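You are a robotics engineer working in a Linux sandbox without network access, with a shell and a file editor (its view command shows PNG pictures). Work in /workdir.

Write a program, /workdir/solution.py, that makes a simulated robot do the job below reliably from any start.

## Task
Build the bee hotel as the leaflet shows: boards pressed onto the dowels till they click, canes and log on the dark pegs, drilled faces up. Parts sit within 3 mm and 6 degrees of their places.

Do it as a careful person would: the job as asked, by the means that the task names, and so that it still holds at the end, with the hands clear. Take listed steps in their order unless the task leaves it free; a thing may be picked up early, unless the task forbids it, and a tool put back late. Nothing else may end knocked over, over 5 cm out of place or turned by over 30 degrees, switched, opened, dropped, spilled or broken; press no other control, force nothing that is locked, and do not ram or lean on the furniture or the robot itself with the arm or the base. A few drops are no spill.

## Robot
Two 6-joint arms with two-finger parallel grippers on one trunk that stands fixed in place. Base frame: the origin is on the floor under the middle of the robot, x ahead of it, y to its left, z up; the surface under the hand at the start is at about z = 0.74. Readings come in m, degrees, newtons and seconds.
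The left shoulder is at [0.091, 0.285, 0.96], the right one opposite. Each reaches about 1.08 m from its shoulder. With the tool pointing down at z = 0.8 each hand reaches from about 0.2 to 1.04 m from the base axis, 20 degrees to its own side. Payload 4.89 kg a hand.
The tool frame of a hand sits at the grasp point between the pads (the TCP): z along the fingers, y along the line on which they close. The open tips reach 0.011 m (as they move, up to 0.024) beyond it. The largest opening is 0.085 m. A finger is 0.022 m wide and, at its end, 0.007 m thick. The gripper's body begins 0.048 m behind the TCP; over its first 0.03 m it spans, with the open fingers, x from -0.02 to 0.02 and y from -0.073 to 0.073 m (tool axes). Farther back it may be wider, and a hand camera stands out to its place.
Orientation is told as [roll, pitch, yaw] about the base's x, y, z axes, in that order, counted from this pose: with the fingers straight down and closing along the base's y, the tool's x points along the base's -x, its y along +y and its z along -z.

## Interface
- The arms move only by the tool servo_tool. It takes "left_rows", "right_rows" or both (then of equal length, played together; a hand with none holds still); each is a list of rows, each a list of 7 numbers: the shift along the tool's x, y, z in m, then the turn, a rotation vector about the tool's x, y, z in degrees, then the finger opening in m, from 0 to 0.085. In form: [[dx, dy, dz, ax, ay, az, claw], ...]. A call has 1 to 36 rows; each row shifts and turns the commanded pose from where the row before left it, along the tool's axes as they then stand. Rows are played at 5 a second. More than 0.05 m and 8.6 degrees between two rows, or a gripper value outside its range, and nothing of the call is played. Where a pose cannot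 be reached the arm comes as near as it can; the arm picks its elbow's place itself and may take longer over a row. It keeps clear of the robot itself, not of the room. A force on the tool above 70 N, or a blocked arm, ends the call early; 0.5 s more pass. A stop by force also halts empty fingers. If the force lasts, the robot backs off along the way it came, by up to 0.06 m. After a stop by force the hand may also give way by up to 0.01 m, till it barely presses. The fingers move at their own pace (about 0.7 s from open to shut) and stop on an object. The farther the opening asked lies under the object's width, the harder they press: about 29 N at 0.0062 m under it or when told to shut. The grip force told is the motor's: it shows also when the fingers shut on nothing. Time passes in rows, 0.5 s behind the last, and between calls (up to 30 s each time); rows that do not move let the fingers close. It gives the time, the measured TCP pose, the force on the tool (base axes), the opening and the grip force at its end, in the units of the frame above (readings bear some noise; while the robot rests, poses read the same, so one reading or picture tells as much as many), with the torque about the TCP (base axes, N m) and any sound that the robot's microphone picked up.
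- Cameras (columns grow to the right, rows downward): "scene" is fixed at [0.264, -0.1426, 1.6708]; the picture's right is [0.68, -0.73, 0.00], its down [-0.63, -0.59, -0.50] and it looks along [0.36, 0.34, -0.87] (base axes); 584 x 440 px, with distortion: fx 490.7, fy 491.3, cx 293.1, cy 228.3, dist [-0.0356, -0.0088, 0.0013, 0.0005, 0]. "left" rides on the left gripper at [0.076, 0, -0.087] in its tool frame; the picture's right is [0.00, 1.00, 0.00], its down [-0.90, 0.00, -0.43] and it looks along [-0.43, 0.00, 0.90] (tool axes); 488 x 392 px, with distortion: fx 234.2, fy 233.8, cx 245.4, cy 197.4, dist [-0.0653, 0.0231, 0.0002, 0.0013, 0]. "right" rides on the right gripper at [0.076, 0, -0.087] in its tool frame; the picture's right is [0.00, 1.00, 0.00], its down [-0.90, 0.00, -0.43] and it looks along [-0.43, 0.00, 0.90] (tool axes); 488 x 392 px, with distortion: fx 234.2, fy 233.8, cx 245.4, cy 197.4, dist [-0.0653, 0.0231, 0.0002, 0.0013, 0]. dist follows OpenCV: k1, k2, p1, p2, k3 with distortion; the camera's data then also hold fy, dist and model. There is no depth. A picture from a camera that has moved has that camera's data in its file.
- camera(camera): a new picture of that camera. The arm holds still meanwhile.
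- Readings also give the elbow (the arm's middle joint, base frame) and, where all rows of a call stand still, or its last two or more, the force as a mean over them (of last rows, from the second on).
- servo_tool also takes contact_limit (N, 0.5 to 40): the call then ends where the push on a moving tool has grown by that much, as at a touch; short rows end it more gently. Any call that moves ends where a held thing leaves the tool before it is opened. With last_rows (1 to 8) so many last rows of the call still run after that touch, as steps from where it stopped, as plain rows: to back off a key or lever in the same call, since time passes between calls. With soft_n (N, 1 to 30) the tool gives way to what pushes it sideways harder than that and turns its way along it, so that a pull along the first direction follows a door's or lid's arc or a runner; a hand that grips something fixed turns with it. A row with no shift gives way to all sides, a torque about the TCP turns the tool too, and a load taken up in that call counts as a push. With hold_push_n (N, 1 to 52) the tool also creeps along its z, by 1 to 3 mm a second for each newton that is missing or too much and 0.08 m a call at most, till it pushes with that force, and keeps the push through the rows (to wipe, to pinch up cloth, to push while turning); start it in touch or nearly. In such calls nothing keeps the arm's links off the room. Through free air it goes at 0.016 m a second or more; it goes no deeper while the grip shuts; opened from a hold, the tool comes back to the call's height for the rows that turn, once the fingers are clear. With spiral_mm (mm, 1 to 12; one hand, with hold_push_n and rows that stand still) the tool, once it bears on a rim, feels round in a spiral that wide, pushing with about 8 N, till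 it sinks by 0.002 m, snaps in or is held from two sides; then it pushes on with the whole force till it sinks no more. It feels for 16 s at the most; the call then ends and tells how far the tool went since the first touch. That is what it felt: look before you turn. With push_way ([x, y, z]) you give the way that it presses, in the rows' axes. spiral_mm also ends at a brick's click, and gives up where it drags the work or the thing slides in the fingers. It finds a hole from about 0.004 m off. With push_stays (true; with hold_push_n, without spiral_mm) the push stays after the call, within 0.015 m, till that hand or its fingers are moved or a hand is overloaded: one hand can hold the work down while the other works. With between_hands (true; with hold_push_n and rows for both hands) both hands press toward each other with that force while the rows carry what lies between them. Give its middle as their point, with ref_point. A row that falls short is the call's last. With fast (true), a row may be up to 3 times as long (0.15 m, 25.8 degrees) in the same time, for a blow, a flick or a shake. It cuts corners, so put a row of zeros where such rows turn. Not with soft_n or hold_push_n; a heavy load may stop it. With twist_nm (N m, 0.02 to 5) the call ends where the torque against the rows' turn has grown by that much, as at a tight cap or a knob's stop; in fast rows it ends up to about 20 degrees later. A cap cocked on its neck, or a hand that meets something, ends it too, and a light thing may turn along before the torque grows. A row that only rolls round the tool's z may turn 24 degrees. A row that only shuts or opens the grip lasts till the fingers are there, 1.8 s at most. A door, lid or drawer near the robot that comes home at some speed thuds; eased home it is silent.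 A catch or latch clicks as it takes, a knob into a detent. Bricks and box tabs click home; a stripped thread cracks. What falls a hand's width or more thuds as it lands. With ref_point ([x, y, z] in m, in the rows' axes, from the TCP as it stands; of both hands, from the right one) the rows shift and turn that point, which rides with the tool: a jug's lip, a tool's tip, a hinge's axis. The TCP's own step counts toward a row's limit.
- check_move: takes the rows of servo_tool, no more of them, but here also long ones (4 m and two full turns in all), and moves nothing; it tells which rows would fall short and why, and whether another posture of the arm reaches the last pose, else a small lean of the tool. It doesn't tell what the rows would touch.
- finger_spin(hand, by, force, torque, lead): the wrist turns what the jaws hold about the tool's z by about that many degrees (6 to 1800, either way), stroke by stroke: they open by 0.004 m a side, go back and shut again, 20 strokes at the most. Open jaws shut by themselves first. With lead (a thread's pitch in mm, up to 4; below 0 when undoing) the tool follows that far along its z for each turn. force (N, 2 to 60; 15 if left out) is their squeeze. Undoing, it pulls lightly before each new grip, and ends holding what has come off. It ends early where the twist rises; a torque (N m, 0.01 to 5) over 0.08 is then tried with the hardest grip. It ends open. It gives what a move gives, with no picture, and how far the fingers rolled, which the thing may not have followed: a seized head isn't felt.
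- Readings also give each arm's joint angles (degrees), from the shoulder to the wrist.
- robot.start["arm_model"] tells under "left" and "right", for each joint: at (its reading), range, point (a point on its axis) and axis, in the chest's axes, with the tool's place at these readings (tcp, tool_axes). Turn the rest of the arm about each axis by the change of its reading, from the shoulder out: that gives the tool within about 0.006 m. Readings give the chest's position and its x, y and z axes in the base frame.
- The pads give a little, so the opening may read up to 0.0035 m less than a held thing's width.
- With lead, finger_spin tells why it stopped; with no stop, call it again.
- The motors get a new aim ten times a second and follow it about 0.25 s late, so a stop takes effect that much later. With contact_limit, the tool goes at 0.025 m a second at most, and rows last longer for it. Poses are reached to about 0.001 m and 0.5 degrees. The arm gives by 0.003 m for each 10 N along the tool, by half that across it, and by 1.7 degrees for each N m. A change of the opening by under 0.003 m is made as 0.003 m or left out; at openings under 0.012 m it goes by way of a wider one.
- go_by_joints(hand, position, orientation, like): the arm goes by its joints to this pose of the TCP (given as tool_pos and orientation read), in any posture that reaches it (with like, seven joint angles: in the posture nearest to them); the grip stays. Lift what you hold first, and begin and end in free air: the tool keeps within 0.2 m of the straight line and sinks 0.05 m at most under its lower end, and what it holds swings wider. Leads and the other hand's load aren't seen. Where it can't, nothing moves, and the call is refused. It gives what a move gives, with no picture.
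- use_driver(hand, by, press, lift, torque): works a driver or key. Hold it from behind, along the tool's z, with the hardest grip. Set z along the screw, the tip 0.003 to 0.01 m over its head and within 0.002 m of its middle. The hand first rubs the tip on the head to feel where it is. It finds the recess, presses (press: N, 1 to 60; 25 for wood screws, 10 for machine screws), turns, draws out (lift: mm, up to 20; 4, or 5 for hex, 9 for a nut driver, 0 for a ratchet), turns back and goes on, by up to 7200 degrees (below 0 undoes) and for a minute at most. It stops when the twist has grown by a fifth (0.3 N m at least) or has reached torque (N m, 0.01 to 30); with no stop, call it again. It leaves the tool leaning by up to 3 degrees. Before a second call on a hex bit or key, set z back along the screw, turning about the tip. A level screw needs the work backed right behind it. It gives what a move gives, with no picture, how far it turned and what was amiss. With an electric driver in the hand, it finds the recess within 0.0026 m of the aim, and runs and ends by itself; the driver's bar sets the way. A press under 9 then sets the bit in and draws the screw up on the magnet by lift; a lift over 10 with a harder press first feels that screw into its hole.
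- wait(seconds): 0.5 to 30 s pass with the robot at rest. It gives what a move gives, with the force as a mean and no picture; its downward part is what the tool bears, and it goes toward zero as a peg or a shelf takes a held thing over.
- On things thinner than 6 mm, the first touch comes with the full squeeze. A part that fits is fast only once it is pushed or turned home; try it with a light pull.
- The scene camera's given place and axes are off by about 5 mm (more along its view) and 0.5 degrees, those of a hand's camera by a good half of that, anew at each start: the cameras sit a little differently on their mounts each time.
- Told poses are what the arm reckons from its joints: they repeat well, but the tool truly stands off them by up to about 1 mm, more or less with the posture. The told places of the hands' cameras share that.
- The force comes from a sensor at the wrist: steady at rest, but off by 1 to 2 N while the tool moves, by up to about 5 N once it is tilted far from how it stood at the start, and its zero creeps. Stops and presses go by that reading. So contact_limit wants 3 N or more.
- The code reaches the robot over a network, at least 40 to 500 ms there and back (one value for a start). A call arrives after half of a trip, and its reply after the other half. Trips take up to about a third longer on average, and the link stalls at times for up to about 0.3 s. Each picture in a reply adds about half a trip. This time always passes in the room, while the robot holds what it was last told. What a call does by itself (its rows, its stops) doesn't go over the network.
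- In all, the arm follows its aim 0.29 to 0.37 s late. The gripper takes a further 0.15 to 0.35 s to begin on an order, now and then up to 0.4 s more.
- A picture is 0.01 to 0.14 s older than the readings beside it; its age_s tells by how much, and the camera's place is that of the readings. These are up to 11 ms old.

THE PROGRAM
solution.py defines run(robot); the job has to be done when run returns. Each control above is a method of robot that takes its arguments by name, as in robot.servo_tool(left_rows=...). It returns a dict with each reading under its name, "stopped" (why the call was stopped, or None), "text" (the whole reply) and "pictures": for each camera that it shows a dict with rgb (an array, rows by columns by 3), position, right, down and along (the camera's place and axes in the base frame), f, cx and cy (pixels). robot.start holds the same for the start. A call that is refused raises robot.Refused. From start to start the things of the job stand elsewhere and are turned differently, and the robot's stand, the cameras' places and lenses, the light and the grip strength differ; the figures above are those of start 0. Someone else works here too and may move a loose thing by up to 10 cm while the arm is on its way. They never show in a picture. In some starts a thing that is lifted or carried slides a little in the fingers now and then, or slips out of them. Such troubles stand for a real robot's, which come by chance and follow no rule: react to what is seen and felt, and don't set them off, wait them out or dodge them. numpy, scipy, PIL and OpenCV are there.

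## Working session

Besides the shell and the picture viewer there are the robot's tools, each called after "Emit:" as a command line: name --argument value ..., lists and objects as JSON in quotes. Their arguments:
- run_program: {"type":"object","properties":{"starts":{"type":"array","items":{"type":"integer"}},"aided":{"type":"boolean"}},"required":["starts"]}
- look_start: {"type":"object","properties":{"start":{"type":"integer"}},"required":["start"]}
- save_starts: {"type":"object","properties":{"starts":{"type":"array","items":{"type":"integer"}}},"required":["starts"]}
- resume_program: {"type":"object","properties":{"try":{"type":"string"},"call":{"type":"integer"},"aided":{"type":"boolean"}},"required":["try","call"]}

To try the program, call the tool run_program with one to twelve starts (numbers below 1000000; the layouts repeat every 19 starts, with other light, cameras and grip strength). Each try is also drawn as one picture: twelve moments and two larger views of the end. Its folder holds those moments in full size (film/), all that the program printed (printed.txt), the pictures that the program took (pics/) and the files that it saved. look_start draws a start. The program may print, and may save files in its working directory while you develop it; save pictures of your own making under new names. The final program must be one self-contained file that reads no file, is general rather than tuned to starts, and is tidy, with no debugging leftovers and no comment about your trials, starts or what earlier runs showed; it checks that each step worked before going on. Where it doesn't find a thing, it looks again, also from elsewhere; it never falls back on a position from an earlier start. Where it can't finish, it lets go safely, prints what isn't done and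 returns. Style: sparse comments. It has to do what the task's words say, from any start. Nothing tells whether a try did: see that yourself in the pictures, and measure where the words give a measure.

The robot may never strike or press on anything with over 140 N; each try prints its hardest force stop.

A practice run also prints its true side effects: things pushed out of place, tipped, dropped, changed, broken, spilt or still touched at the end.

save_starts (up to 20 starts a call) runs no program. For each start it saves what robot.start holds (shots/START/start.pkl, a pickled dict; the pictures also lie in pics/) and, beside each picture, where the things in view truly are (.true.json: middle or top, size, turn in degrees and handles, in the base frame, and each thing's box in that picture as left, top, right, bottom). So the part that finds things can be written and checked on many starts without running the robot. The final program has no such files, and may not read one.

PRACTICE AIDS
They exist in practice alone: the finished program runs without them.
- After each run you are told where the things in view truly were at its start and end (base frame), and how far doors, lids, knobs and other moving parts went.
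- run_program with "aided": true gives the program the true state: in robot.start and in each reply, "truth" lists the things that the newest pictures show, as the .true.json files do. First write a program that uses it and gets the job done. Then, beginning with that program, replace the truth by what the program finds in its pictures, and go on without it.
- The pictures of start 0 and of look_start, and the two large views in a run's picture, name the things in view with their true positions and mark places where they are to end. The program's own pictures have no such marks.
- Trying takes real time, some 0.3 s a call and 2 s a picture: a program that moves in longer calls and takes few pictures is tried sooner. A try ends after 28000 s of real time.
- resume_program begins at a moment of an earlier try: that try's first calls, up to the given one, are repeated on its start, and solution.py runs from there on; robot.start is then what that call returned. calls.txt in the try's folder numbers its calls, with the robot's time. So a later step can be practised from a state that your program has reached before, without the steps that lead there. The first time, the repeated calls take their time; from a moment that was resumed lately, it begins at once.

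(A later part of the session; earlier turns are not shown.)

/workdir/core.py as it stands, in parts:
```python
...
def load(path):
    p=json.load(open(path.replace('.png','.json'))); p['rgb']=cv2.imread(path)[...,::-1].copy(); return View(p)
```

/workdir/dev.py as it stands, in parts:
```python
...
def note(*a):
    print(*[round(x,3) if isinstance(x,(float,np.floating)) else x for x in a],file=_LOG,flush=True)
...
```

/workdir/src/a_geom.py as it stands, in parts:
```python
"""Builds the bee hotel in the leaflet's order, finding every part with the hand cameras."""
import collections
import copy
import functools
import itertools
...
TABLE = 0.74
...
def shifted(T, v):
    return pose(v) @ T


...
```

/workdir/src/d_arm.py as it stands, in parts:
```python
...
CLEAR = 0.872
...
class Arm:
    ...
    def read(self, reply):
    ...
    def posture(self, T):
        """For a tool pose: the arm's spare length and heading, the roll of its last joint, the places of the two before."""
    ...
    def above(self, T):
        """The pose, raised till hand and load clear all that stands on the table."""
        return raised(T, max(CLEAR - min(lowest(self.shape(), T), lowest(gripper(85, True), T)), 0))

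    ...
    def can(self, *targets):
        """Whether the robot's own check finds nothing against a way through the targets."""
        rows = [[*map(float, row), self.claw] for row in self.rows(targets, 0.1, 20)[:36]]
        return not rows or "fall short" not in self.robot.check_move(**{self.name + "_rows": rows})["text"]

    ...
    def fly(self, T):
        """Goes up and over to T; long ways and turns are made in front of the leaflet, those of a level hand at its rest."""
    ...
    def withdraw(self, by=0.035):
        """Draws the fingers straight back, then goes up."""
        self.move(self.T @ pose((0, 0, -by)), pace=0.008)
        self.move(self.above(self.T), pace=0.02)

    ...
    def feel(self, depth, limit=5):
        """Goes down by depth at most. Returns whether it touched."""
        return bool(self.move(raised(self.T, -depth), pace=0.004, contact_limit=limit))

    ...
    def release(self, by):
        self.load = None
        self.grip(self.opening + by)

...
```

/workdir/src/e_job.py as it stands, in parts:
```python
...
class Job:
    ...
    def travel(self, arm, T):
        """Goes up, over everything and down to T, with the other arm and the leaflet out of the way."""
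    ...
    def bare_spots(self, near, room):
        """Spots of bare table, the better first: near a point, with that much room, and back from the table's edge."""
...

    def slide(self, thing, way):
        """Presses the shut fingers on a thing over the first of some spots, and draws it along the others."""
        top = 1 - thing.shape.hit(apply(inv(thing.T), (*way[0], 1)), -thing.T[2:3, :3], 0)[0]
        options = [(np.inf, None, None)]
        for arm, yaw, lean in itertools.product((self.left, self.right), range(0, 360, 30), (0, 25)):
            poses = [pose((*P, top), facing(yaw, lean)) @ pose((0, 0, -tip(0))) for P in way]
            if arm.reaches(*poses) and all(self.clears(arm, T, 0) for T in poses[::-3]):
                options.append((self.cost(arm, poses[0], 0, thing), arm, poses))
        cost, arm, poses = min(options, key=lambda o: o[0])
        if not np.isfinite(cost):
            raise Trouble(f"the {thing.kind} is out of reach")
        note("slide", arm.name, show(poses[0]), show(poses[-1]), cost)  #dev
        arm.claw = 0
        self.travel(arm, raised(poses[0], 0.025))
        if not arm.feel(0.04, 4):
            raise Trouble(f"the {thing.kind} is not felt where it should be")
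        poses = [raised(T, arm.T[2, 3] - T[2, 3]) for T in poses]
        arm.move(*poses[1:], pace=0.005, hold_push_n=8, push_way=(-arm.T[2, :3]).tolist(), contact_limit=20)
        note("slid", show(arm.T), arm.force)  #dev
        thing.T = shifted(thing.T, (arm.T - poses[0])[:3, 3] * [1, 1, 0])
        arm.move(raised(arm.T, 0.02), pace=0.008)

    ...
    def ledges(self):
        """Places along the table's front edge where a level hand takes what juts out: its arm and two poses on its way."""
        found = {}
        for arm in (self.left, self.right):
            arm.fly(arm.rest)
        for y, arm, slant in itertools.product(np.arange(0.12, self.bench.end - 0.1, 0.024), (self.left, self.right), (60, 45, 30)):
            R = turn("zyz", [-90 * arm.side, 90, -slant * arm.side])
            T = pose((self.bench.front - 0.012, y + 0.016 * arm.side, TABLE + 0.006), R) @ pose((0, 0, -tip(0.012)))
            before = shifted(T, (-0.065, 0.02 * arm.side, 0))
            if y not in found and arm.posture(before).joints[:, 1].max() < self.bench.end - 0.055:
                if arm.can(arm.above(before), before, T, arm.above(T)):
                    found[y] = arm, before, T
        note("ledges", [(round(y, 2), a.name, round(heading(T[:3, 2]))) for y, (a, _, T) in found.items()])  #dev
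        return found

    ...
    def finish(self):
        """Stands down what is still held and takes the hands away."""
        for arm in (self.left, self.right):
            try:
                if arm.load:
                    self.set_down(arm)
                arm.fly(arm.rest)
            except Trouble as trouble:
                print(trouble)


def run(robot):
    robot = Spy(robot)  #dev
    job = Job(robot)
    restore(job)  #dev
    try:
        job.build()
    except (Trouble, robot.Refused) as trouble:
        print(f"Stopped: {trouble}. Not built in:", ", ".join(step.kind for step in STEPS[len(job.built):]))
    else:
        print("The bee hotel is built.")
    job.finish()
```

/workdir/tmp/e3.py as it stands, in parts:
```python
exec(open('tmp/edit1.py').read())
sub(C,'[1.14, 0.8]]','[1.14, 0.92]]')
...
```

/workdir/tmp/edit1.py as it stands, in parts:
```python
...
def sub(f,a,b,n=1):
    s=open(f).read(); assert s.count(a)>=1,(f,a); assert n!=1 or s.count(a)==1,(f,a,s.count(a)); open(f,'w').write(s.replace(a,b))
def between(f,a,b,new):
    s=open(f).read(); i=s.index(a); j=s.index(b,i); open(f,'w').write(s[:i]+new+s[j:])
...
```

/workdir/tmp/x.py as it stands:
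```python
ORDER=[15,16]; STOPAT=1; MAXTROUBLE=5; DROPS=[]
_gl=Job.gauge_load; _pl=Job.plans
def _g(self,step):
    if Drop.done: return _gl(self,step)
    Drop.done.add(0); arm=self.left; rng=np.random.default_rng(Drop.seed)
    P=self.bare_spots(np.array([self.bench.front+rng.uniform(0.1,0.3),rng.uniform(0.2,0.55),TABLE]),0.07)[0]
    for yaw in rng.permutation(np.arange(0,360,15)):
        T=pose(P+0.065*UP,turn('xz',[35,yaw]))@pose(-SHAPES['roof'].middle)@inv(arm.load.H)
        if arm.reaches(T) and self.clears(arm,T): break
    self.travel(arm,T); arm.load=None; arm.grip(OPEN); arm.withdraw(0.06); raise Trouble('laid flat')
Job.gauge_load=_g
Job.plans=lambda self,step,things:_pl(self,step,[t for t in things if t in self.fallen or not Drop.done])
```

```bash
cd /workdir; export OMP_NUM_THREADS=1 OPENBLAS_NUM_THREADS=1; cat tmp/edit1.py; cat > tmp/e9.py <<'E'
exec(open('tmp/edit1.py').read())
sub(E,'''            if y not in found and arm.posture(before).joints[:, 1].max() < self.bench.end - 0.055:
                if arm.can(arm.above(before), before, T, arm.above(T)):
                    found[y] = arm, before, T
''','''            roomy = (arm.posture(T).joints[:, :2] < (self.bench.front - 0.08, self.bench.end - 0.075)).all()
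            if y not in found and roomy and arm.can(arm.above(before), before, T, arm.above(T)):
                found[y] = arm, before, T
''')
sub(E,'''            except Trouble as trouble:
                print(trouble)
''','''            except Exception as error:
                print(f"The {arm.name} hand is not back at its rest: {error}")
''')
sub(E,'''    except (Trouble, robot.Refused) as trouble:
        print(f"Stopped: {trouble}. Not built in:"''','''    except Exception as error:
        import traceback; traceback.print_exc(); note(traceback.format_exc())  #dev
        print(f"Stopped: {error}. Not built in:"''')
E
python3 tmp/e9.py; tail -32 src/e_job.py; cat summ.py
```

```text
import re
def sub(f,a,b,n=1):
    s=open(f).read(); assert s.count(a)>=1,(f,a); assert n!=1 or s.count(a)==1,(f,a,s.count(a)); open(f,'w').write(s.replace(a,b))
def between(f,a,b,new):
    s=open(f).read(); i=s.index(a); j=s.index(b,i); open(f,'w').write(s[:i]+new+s[j:])
A,B,C,D,E=['src/'+n for n in ('a_geom.py','b_view.py','c_detect.py','d_arm.py','e_job.py')]
        raise trouble

    def build(self):
        if self.hotel is None:  #dev
            self.first_survey()  #dedent
        for step in STEPS[len(self.built):]:
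            checkpoint(self)  #dev
            self.carry_out(step)

    def finish(self):
        """Stands down what is still held and takes the hands away."""
        for arm in (self.left, self.right):
            try:
                if arm.load:
                    self.set_down(arm)
                arm.fly(arm.rest)
            except Exception as error:
                print(f"The {arm.name} hand is not back at its rest: {error}")


def run(robot):
    robot = Spy(robot)  #dev
    job = Job(robot)
    restore(job)  #dev
    try:
        job.build()
    except Exception as error:
        import traceback; traceback.print_exc(); note(traceback.format_exc())  #dev
        print(f"Stopped: {error}. Not built in:", ", ".join(step.kind for step in STEPS[len(job.built):]))
    else:
        print("The bee hotel is built.")
    job.finish()
import sys,re,glob
for d in sorted(sum([glob.glob('runs/'+a+'*') for a in sys.argv[1:]],[])):
    out=[];n=-1;mins={}
    for l in open(d+'/log.txt'):
        w=l.split()
        if not w: continue
        if w[0]=='checkpoint': n=int(w[1])
        def mn(k,v):
            if v<mins.get(k,(9,))[0]: mins[k]=(v,n)
        if w[0]=='hotel': mn('hotel',float(w[-1]))
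        if w[0]=='pick': mn('pick',float(l.split(']')[1].split()[0]))
        if w[0]=='seated': mn('seated',float(l.split(']')[1].split()[0]))
        if w[0]=='load' and w[1]=='anew':
            mn('load',float(l.split(']')[1].split()[0]))
            z=float(w[4])
            if abs(z)>2.8: out.append(f'{n}:z{z:.0f}')
        if w[0]=='TROUBLE': out.append(f'{n}:!'+' '.join(w[1:])[:60])
        if w[0]=='SLID': out.append(f'{n}:SLID')
        if w[0]=='find_hotel' : out.append(f'{n}:find')
        if w[0]=='set_down': out.append(f'{n}:relay')
        if w[0]=='spiral': out.append(f'{n}:sp{last:.0f}>{float(w[1]):.0f}')
        if w[0]=='felt': last=float(w[2])
        if w[0]=='press' and float(w[2])>2.5: out.append(f'{n}:touch{float(w[2]):.0f}')
        if w[0]=='pressed' and w[1]=='40': out.append(f'{n}:p40')
        if w[0]=='>' and 'thud' in l: out.append(f'{n}:THUD')
    print(d[5:],'n=%d'%n,mins,'\n   ',', '.join(out))
```

```bash
cd /workdir; cat src/c_detect.py
```

```text
# ---------------------------------------------------------------- finding things

CELL = 1.5 * MM
BENCH = np.array([[0.42, -0.42], [1.14, 0.92]])
TONES = np.array([[0, 1, 0], [1, -1, 0], [0, -1, 1]], np.float32).T

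# Brightness, redness and blueness against the table's, as logarithms: of the parts' tops and of their flanks.
TOPS = {
    "cross": (0.55, -0.19, 0.13),
    "log": (0.62, -0.18, 0.13),
    "block": (0.47, -0.06, 0.01),
    "side": (0.17, -0.78, 0.72),
    "roof": (-0.69, 0.76, 0.21),
    "cane": (0.4, -0.16, -0.22),
}
FLANKS = {
    "cross": (0.45, -0.14, 0.06),
    "log": (-0.5, -0.07, 0.09),
    "block": (0.4, -0.02, -0.07),
    "side": (-0.1, -0.77, 0.7),
    "roof": (-0.72, 0.82, 0.19),
    "cane": (0.25, -0.12, -0.35),
}

# The height of each kind's foot where it is laid out, and the height up to which its rack hides it.
STORED = {"cane": (0.752, 0.752), "log": (TABLE, TABLE), "block": (TABLE, TABLE)}
STORED.update({kind: (0.748, 0.772) for kind in DOWEL_SPAN})


def grid(area, z, cell):
    x, y = np.mgrid[area[0, 0]:area[1, 0]:cell, area[0, 1]:area[1, 1]:cell]
    return np.stack([x, y, np.full(x.shape, z)], -1)


@functools.lru_cache(16)
def tones(view):
    """The picture in colours relative to the table's, and a mask of what the hand leaves free."""
    P = grid(BENCH + [[0.1, 0.1], [-0.12, -0.24]], TABLE, 0.01).reshape(-1, 3)
    image = np.log(view.rgb + 4) @ TONES
    seen = sample(cv2.blur(image, (3, 3)), view.project(P[view.sees(P)])[None])[0]
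    table = seen[np.argsort(seen[:, 1] - seen[:, 2])[len(seen) * 4 // 5]]
    for _ in range(3):
        table = np.median(seen[np.abs(seen - table)[:, 1:].max(1) < 0.12], 0)
    mask = np.float32(1 - view.cover(view.hand, view.tool))
    return image - table, cv2.erode(mask, np.ones((7, 7)), borderValue=0)


def likeness(image, colour):
    spread = np.array([0.4, 0.07, 0.07]) + np.array([0, 0.25, 0.25]) * np.hypot(*colour[1:])
    return np.exp(-0.5 * (((image - colour) / spread) ** 2).sum(-1)).astype(np.float32)


def level(view, area, z):
    """The view's tones laid onto a level plane, and how well it sees each cell."""
    P = grid(area, z, CELL)
    image, mask = tones(view)
    uv = view.project(P).astype(np.float32)
    nearness = (0.35 / np.linalg.norm(P - view.T[:3, 3], axis=2)).astype(np.float32)
    return sample(image, uv), cv2.remap(mask, uv, None, cv2.INTER_NEAREST) * nearness**3


def evidence(views, area, z, colour):
    """Maps over a level plane, as means of the views: edge directions at doubled angles, and likeness in colour."""
    total, weights = 0, 0.1
    for view in views:
        image, weight = level(view, area, z)
        gx, gy = (cv2.Sobel(image, -1, *d) * [1, 2, 2] / 8 for d in ((0, 1), (1, 0)))
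        xx, xy, yy = (gx * gx).sum(2), (gx * gy).sum(2), (gy * gy).sum(2)
        scale = xx + yy + 0.07**2
        total = total + weight * np.stack([(xx - yy) / scale, 2 * xy / scale, likeness(image, colour)])
        weights = weights + weight
    return [cv2.GaussianBlur(m.astype(np.float32), (0, 0), 0.7) for m in total / weights]


def candidates(thing, colour, views, area, count):
    """The poses, moved and turned on the level, whose outline from above fits the views best.

    The colour is that of the top of the thing's first solid.
    """
    shape, first = thing.shape, thing.shape.solids[0]
    rest = shifted(thing.T, -apply(thing.T, first.middle) * [1, 1, 0])
    eye = apply(inv(rest), 50 * UP)
    P, D = shape.outline(eye, MM)
    on = np.flatnonzero((shape.hit(eye, P - eye, -0.2 * MM) > 1) & (np.abs(D @ rest[2, :3]) < 0.1))
    on = on[:: len(on) // (60 if len(shape.solids) == 1 else 120) + 1]
    P, D = apply(rest, P[on]), D[on] @ rest[:3, :3].T
    across, heights = 2 * np.arctan2(D[:, 0], -D[:, 1]), np.round(P[:, 2] / MM)
    levels = [(heights == z, evidence(views, area, z * MM, colour)) for z in set(heights) if np.mean(heights == z) > 0.1]
    z = apply(rest, first.corners)[:, 2].max()
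    face = grid(np.array([[-1, -1], [1, 1]]) * first.radius, z - 3 * MM, CELL).reshape(-1, 3)
    face = face[np.isfinite(first.hit(eye, apply(inv(rest), face) - eye, -MM))]
    face = face[np.random.default_rng(0).permutation(len(face))[:40]]
    like = evidence(views, area, z, colour)[2]
    cells = np.flatnonzero(cv2.blur(like, (9, 9)) > 0.12)

    def around(image, cells, offsets):
        return image.take(cells[:, None] + np.round(offsets[:, :2] / CELL).astype(int) @ [image.shape[1], 1], mode="wrap")

    span = 360 if thing.kind == "back" else 360 // len(turns(thing.kind)) if thing.upright else 180
    best, angles = np.zeros_like(like), np.zeros_like(like)
    for degrees in np.arange(0, span, 2 if thing.kind == "back" else 4):
        R, double = turn("z", degrees), across + 2 * np.radians(degrees)
        filled = around(like, cells, face @ R.T).mean(1)
        good = np.flatnonzero(filled > min(np.sort(filled)[-6000:].min(initial=1), 1 if thing.kind == "back" else 0.15))
        at, edges = cells[good], 0
        for on, (cos, sin, _) in levels:
            edges += around(cos, at, P[on] @ R.T) @ np.cos(double[on]) + around(sin, at, P[on] @ R.T) @ np.sin(double[on])
        score = filled[good] * edges / sum(on.sum() for on, _ in levels)
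        better = score > best.flat[at]
        best.flat[at[better]], angles.flat[at[better]] = score[better], degrees
    peaks = np.argwhere((best == cv2.dilate(best, np.ones((25, 25)))) & (best > 0.02))
    peaks = sorted(map(tuple, peaks), key=lambda p: -best[p])[:count]
    return [(float(best[p]), flat(*(area[0] + np.array(p) * CELL), 0, angles[p]) @ rest) for p in peaks]


def detect(kind, count, views, known):
    """Up to count things of a kind that stand as they are laid out, apart from the known ones."""
    foot, floor = STORED[kind]
    rated = []
    for score, T in candidates(Thing(kind, pose(foot * UP)), TOPS[kind], views, BENCH, count + 3):
        thing = Thing(kind, T, floor)
        thing.T, share = fit(thing, views, known, reaches=(4, 3, 2))
        note("candidate", kind, show(thing.T), score, share)  #dev
        if share > 0.55 and score * share > 0.06:
            rated.append((score * share, thing))
    found = []
    for _, thing in sorted(rated, key=lambda r: -r[0]):
        if len(found) < count and all(thing.gap(o) > -2 * MM for o in found + known):
            found.append(thing)
    return found


def tumbled(kind, views, known, area, count):
    """Rough poses, in any attitude, at which the part covers most of its colour in the views."""
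    shape, rng = SHAPES[kind], np.random.default_rng(len(known))
    solid, corners = shape.solids[0], shape.corners - shape.middle
    skin = rng.uniform(corners.min(0), corners.max(0), (20000, 3))
    depths = (skin + shape.middle) @ solid.normals.T - solid.depths
    on = np.flatnonzero(np.abs(depths.max(1) + MM) < 0.5 * MM)[:240]
    skin, normals = np.float32(skin[on]), np.float32(solid.normals[depths[on].argmax(1)])
    gains = []
    for view in views:
        image, mask = tones(view)
        like = likeness(cv2.GaussianBlur(image, (0, 0), 1), FLANKS[kind])
        like -= 0.4 + 0.7 / 255 * cv2.medianBlur(np.uint8(255 * like), 151)
        gain = mask * np.where(sum(view.cover(t.shape, t.T) for t in known), 0.15 * like, like)
        lens = np.array([[view.focal[0], 0, view.centre[0]], [0, view.focal[1], view.centre[1]], [0, 0, 1]])
        gains.append((cv2.undistort(gain, lens, view.dist), np.float32(lens @ view.T[:3, :3].T), view.T[:3, 3]))

    def rate(p, R):
        p[:, 2] = np.maximum(p[:, 2], TABLE - (R[:, 2] @ corners.T).min(1))
        total = 0
        for gain, matrix, eye in gains:
            x, y, z = np.float32(matrix @ R).transpose(1, 0, 2) @ skin.T + np.float32(matrix @ (p - eye).T)[..., None]
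            facing = (np.float32(unit(eye - p)[:, None] @ R)[:, 0] @ normals.T).clip(0)
            z = z.clip(0.01)
            total = total + (facing * cv2.remap(gain, x / z, y / z, cv2.INTER_LINEAR)).mean(1)
        return total

    pool = []
    for _ in range(int(np.prod(area[1] - area[0]) * 80) + 1):
        p = rng.uniform((*area[0], TABLE - 0.02), (*area[1], TABLE + 0.08), (3000, 3))
        R = Rotation.random(len(p), rng).as_matrix()
        pool.append((rate(p, R), p, R))
    best, p, R = map(np.concatenate, zip(*pool))
    for size, number in zip(np.geomspace(1, 0.05, 150), np.geomspace(2000, 100, 150)):
        keep = np.argsort(-best)[: int(number)]
        best, p, R = best[keep], p[keep], R[keep]
        q = p + rng.normal(0, 0.012 * size, p.shape)
        S = Rotation.from_rotvec(rng.normal(0, 0.3 * size, p.shape)).as_matrix() @ R
        score = rate(q, S)
        better = score > best
        best[better], p[better], R[better] = score[better], q[better], S[better]
    found = []
    for k in np.argsort(-best):
        T = pose(p[k], R[k]) @ pose(-shape.middle)
        if len(found) < count and all(shape.distances(apply(inv(F) @ T, shape.corners)).max() > 7 * MM for F in found):
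            found.append(T)
    return found if best.max() > 0.004 * len(views) else []


def tint(thing, views, others):
    """How much of what the views show of the thing has its hue."""
    P, blockers = thing.core, [(o.shape, o.T) for o in others]
    seen = [sample(tones(view)[0], view.project(P)[None])[0][view.sees(P, blockers)] for view in views]
    seen = np.concatenate(seen + [np.zeros((1, 3))])
    seen[:, 0] = (seen[:, 0] + 2 * FLANKS[thing.kind][0]) / 3
    return likeness(seen, FLANKS[thing.kind]).mean()


def strays(kind, views, known, area):
    """Where a stray part may be, the likeliest first, each with the share of its edges that agree.

    It is sought by its colour in any attitude, and by its outline where it stands or lies flat.
    """
    poses = tumbled(kind, views, known, area, 3)
    for (degrees, colours), height in itertools.product(((0, TOPS), (90, FLANKS)), (0, 0.025)):
        resting = Thing(kind, raised(on_table(kind, turn("x", degrees)), height))
        poses += [T for _, T in candidates(resting, colours[kind], views, area, 15) if Thing(kind, T).possible(known)][:2]
    found = []
    for T, share in sorted((settle(Thing(kind, T), views, known) for T in poses), key=lambda f: -f[1]):
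        thing = Thing(kind, T)
        if thing.possible(known) and tint(thing, views, known) > 0.45:
            found.append((thing, share))
    return found


def drilled(thing, views, others):
    """How plainly the views show holes where the thing's pose has them: below 0 for a plain face, 0 for an unseen one."""
    dark, plain = (apply(thing.T, P) for P in marks(thing.kind))
    normal = thing.T[:3, 2] * (-1 if thing.kind in DOWEL_SPAN else 1)
    blockers, verdict = [(o.shape, o.T) for o in others], 0
    for view in views:
        sight = view.T[:3, 3] - dark.mean(0)
        clarity = normal @ sight / (sight @ sight)
        seen = [P[view.sees(P, blockers) & (P[:, 2] > TABLE + 2 * MM)] for P in (dark, plain)]
        if clarity > 0.8 and min(map(len, seen)) > 1:
            a, b = (sample(tones(view)[0], view.project(P)[None])[0, :, 0].mean() for P in seen)
            verdict += (clarity - 0.8) * np.clip(b - a - 0.2, -0.2, 0.4)
    return verdict


class Bench:
    """Maps of the table top: how far each cell is from anything but bare wood, and how high the leaflet rises."""

    def __init__(self, views):
        bare, white, seen = 0, 0, 0.05
        for view in views:
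            image, weight = level(view, BENCH, TABLE)
            bright, red, blue = cv2.split(cv2.blur(image, (5, 5)))
            bare = bare + weight * ((np.hypot(red, blue) < 0.11) & (np.abs(bright) < 0.6))
            white = white + weight * ((bright > 0.2) & (red > -0.65) & (blue > 0.22))
            seen = seen + weight
        free = cv2.medianBlur(np.uint8(bare > 0.4 * seen), 19)
        self.rooms = CELL * (cv2.distanceTransform(free, cv2.DIST_L2, 5) - cv2.distanceTransform(1 - free, cv2.DIST_L2, 5))
        self.cells = grid(BENCH, TABLE, CELL)
        table = self.cells[self.rooms > 0.02]
        self.front, self.end = table[:, 0].min() - 0.02, table[:, 1].max() + 0.02
        paper = (cv2.blur(np.float32(white / seen), (21, 21)) > 0.3) & (self.cells[..., 0] > self.front + 0.2)
        paper = cv2.dilate(np.uint8(np.maximum.accumulate(paper)), np.ones((1, 15)))
        self.heights = np.minimum(2.1 * CELL * np.cumsum(paper, 0), 0.28)

    def at(self, values, P):
        return values[tuple(((P[:, :2] - BENCH[0]) / CELL).astype(int).clip(0, np.array(values.shape) - 1).T)]

    def room(self, P):
        return self.at(self.rooms, P)

    def clears(self, P, margin):
        """Whether points keep that far off the leaflet and off the wall at the table's left end."""
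        return (P[:, 2] > TABLE + self.at(self.heights, P + (margin, 0, 0))).all() and P[:, 1].max() < self.end + 0.005 - margin
```

```bash
cd /workdir; export OMP_NUM_THREADS=1 OPENBLAS_NUM_THREADS=1; head -22 src/a_geom.py; cat > tmp/e9.py <<'E'
exec(open('tmp/edit1.py').read())
between(E,'    def finish(self):','def run(robot)','''    def finish(self):
        """Puts down what is still held and takes the hands away."""
        for arm in (self.left, self.right):
            for put in (self.set_down, self.let_go):
                with contextlib.suppress(Exception):
                    if arm.load:
                        put(arm)
            with contextlib.suppress(Trouble, arm.robot.Refused):
                arm.fly(arm.rest)


''')
sub(E,'''    def slide(self, thing, way):''','''    def let_go(self, arm):
        """Lowers the load onto bare table just as it is held, and opens the fingers."""
        foot = (arm.T @ arm.load.H)[:3, 3]
        self.travel(arm, arm.above(shifted(arm.T, self.bare_spots(foot, 0.07)[0] - foot)))
        arm.feel(CLEAR - TABLE + 0.03, 3)
        arm.release(0.016)
        arm.withdraw()

    def slide(self, thing, way):''')
sub(A,'import collections\n','import collections\nimport contextlib\n')
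E
python3 tmp/e9.py; echo "CHANCE=0.25; MAXTROUBLE=25" > tmp/x.py; ./build.sh dev.py drop.py tmp/x.py; python3 -c "import solution"
```

```text
"""Builds the bee hotel in the leaflet's order, finding every part with the hand cameras."""
import collections
import copy
import functools
import itertools

import cv2
import numpy as np
from scipy.spatial.transform import Rotation

# ---------------------------------------------------------------- poses

MM = 0.001
TABLE = 0.74
UP = np.array([0.0, 0.0, 1.0])
DOWN = np.diag([-1.0, 1.0, -1.0])


def pose(p=(0, 0, 0), R=None):
    T = np.eye(4)
    T[:3, 3] = p
    if R is not None:
```

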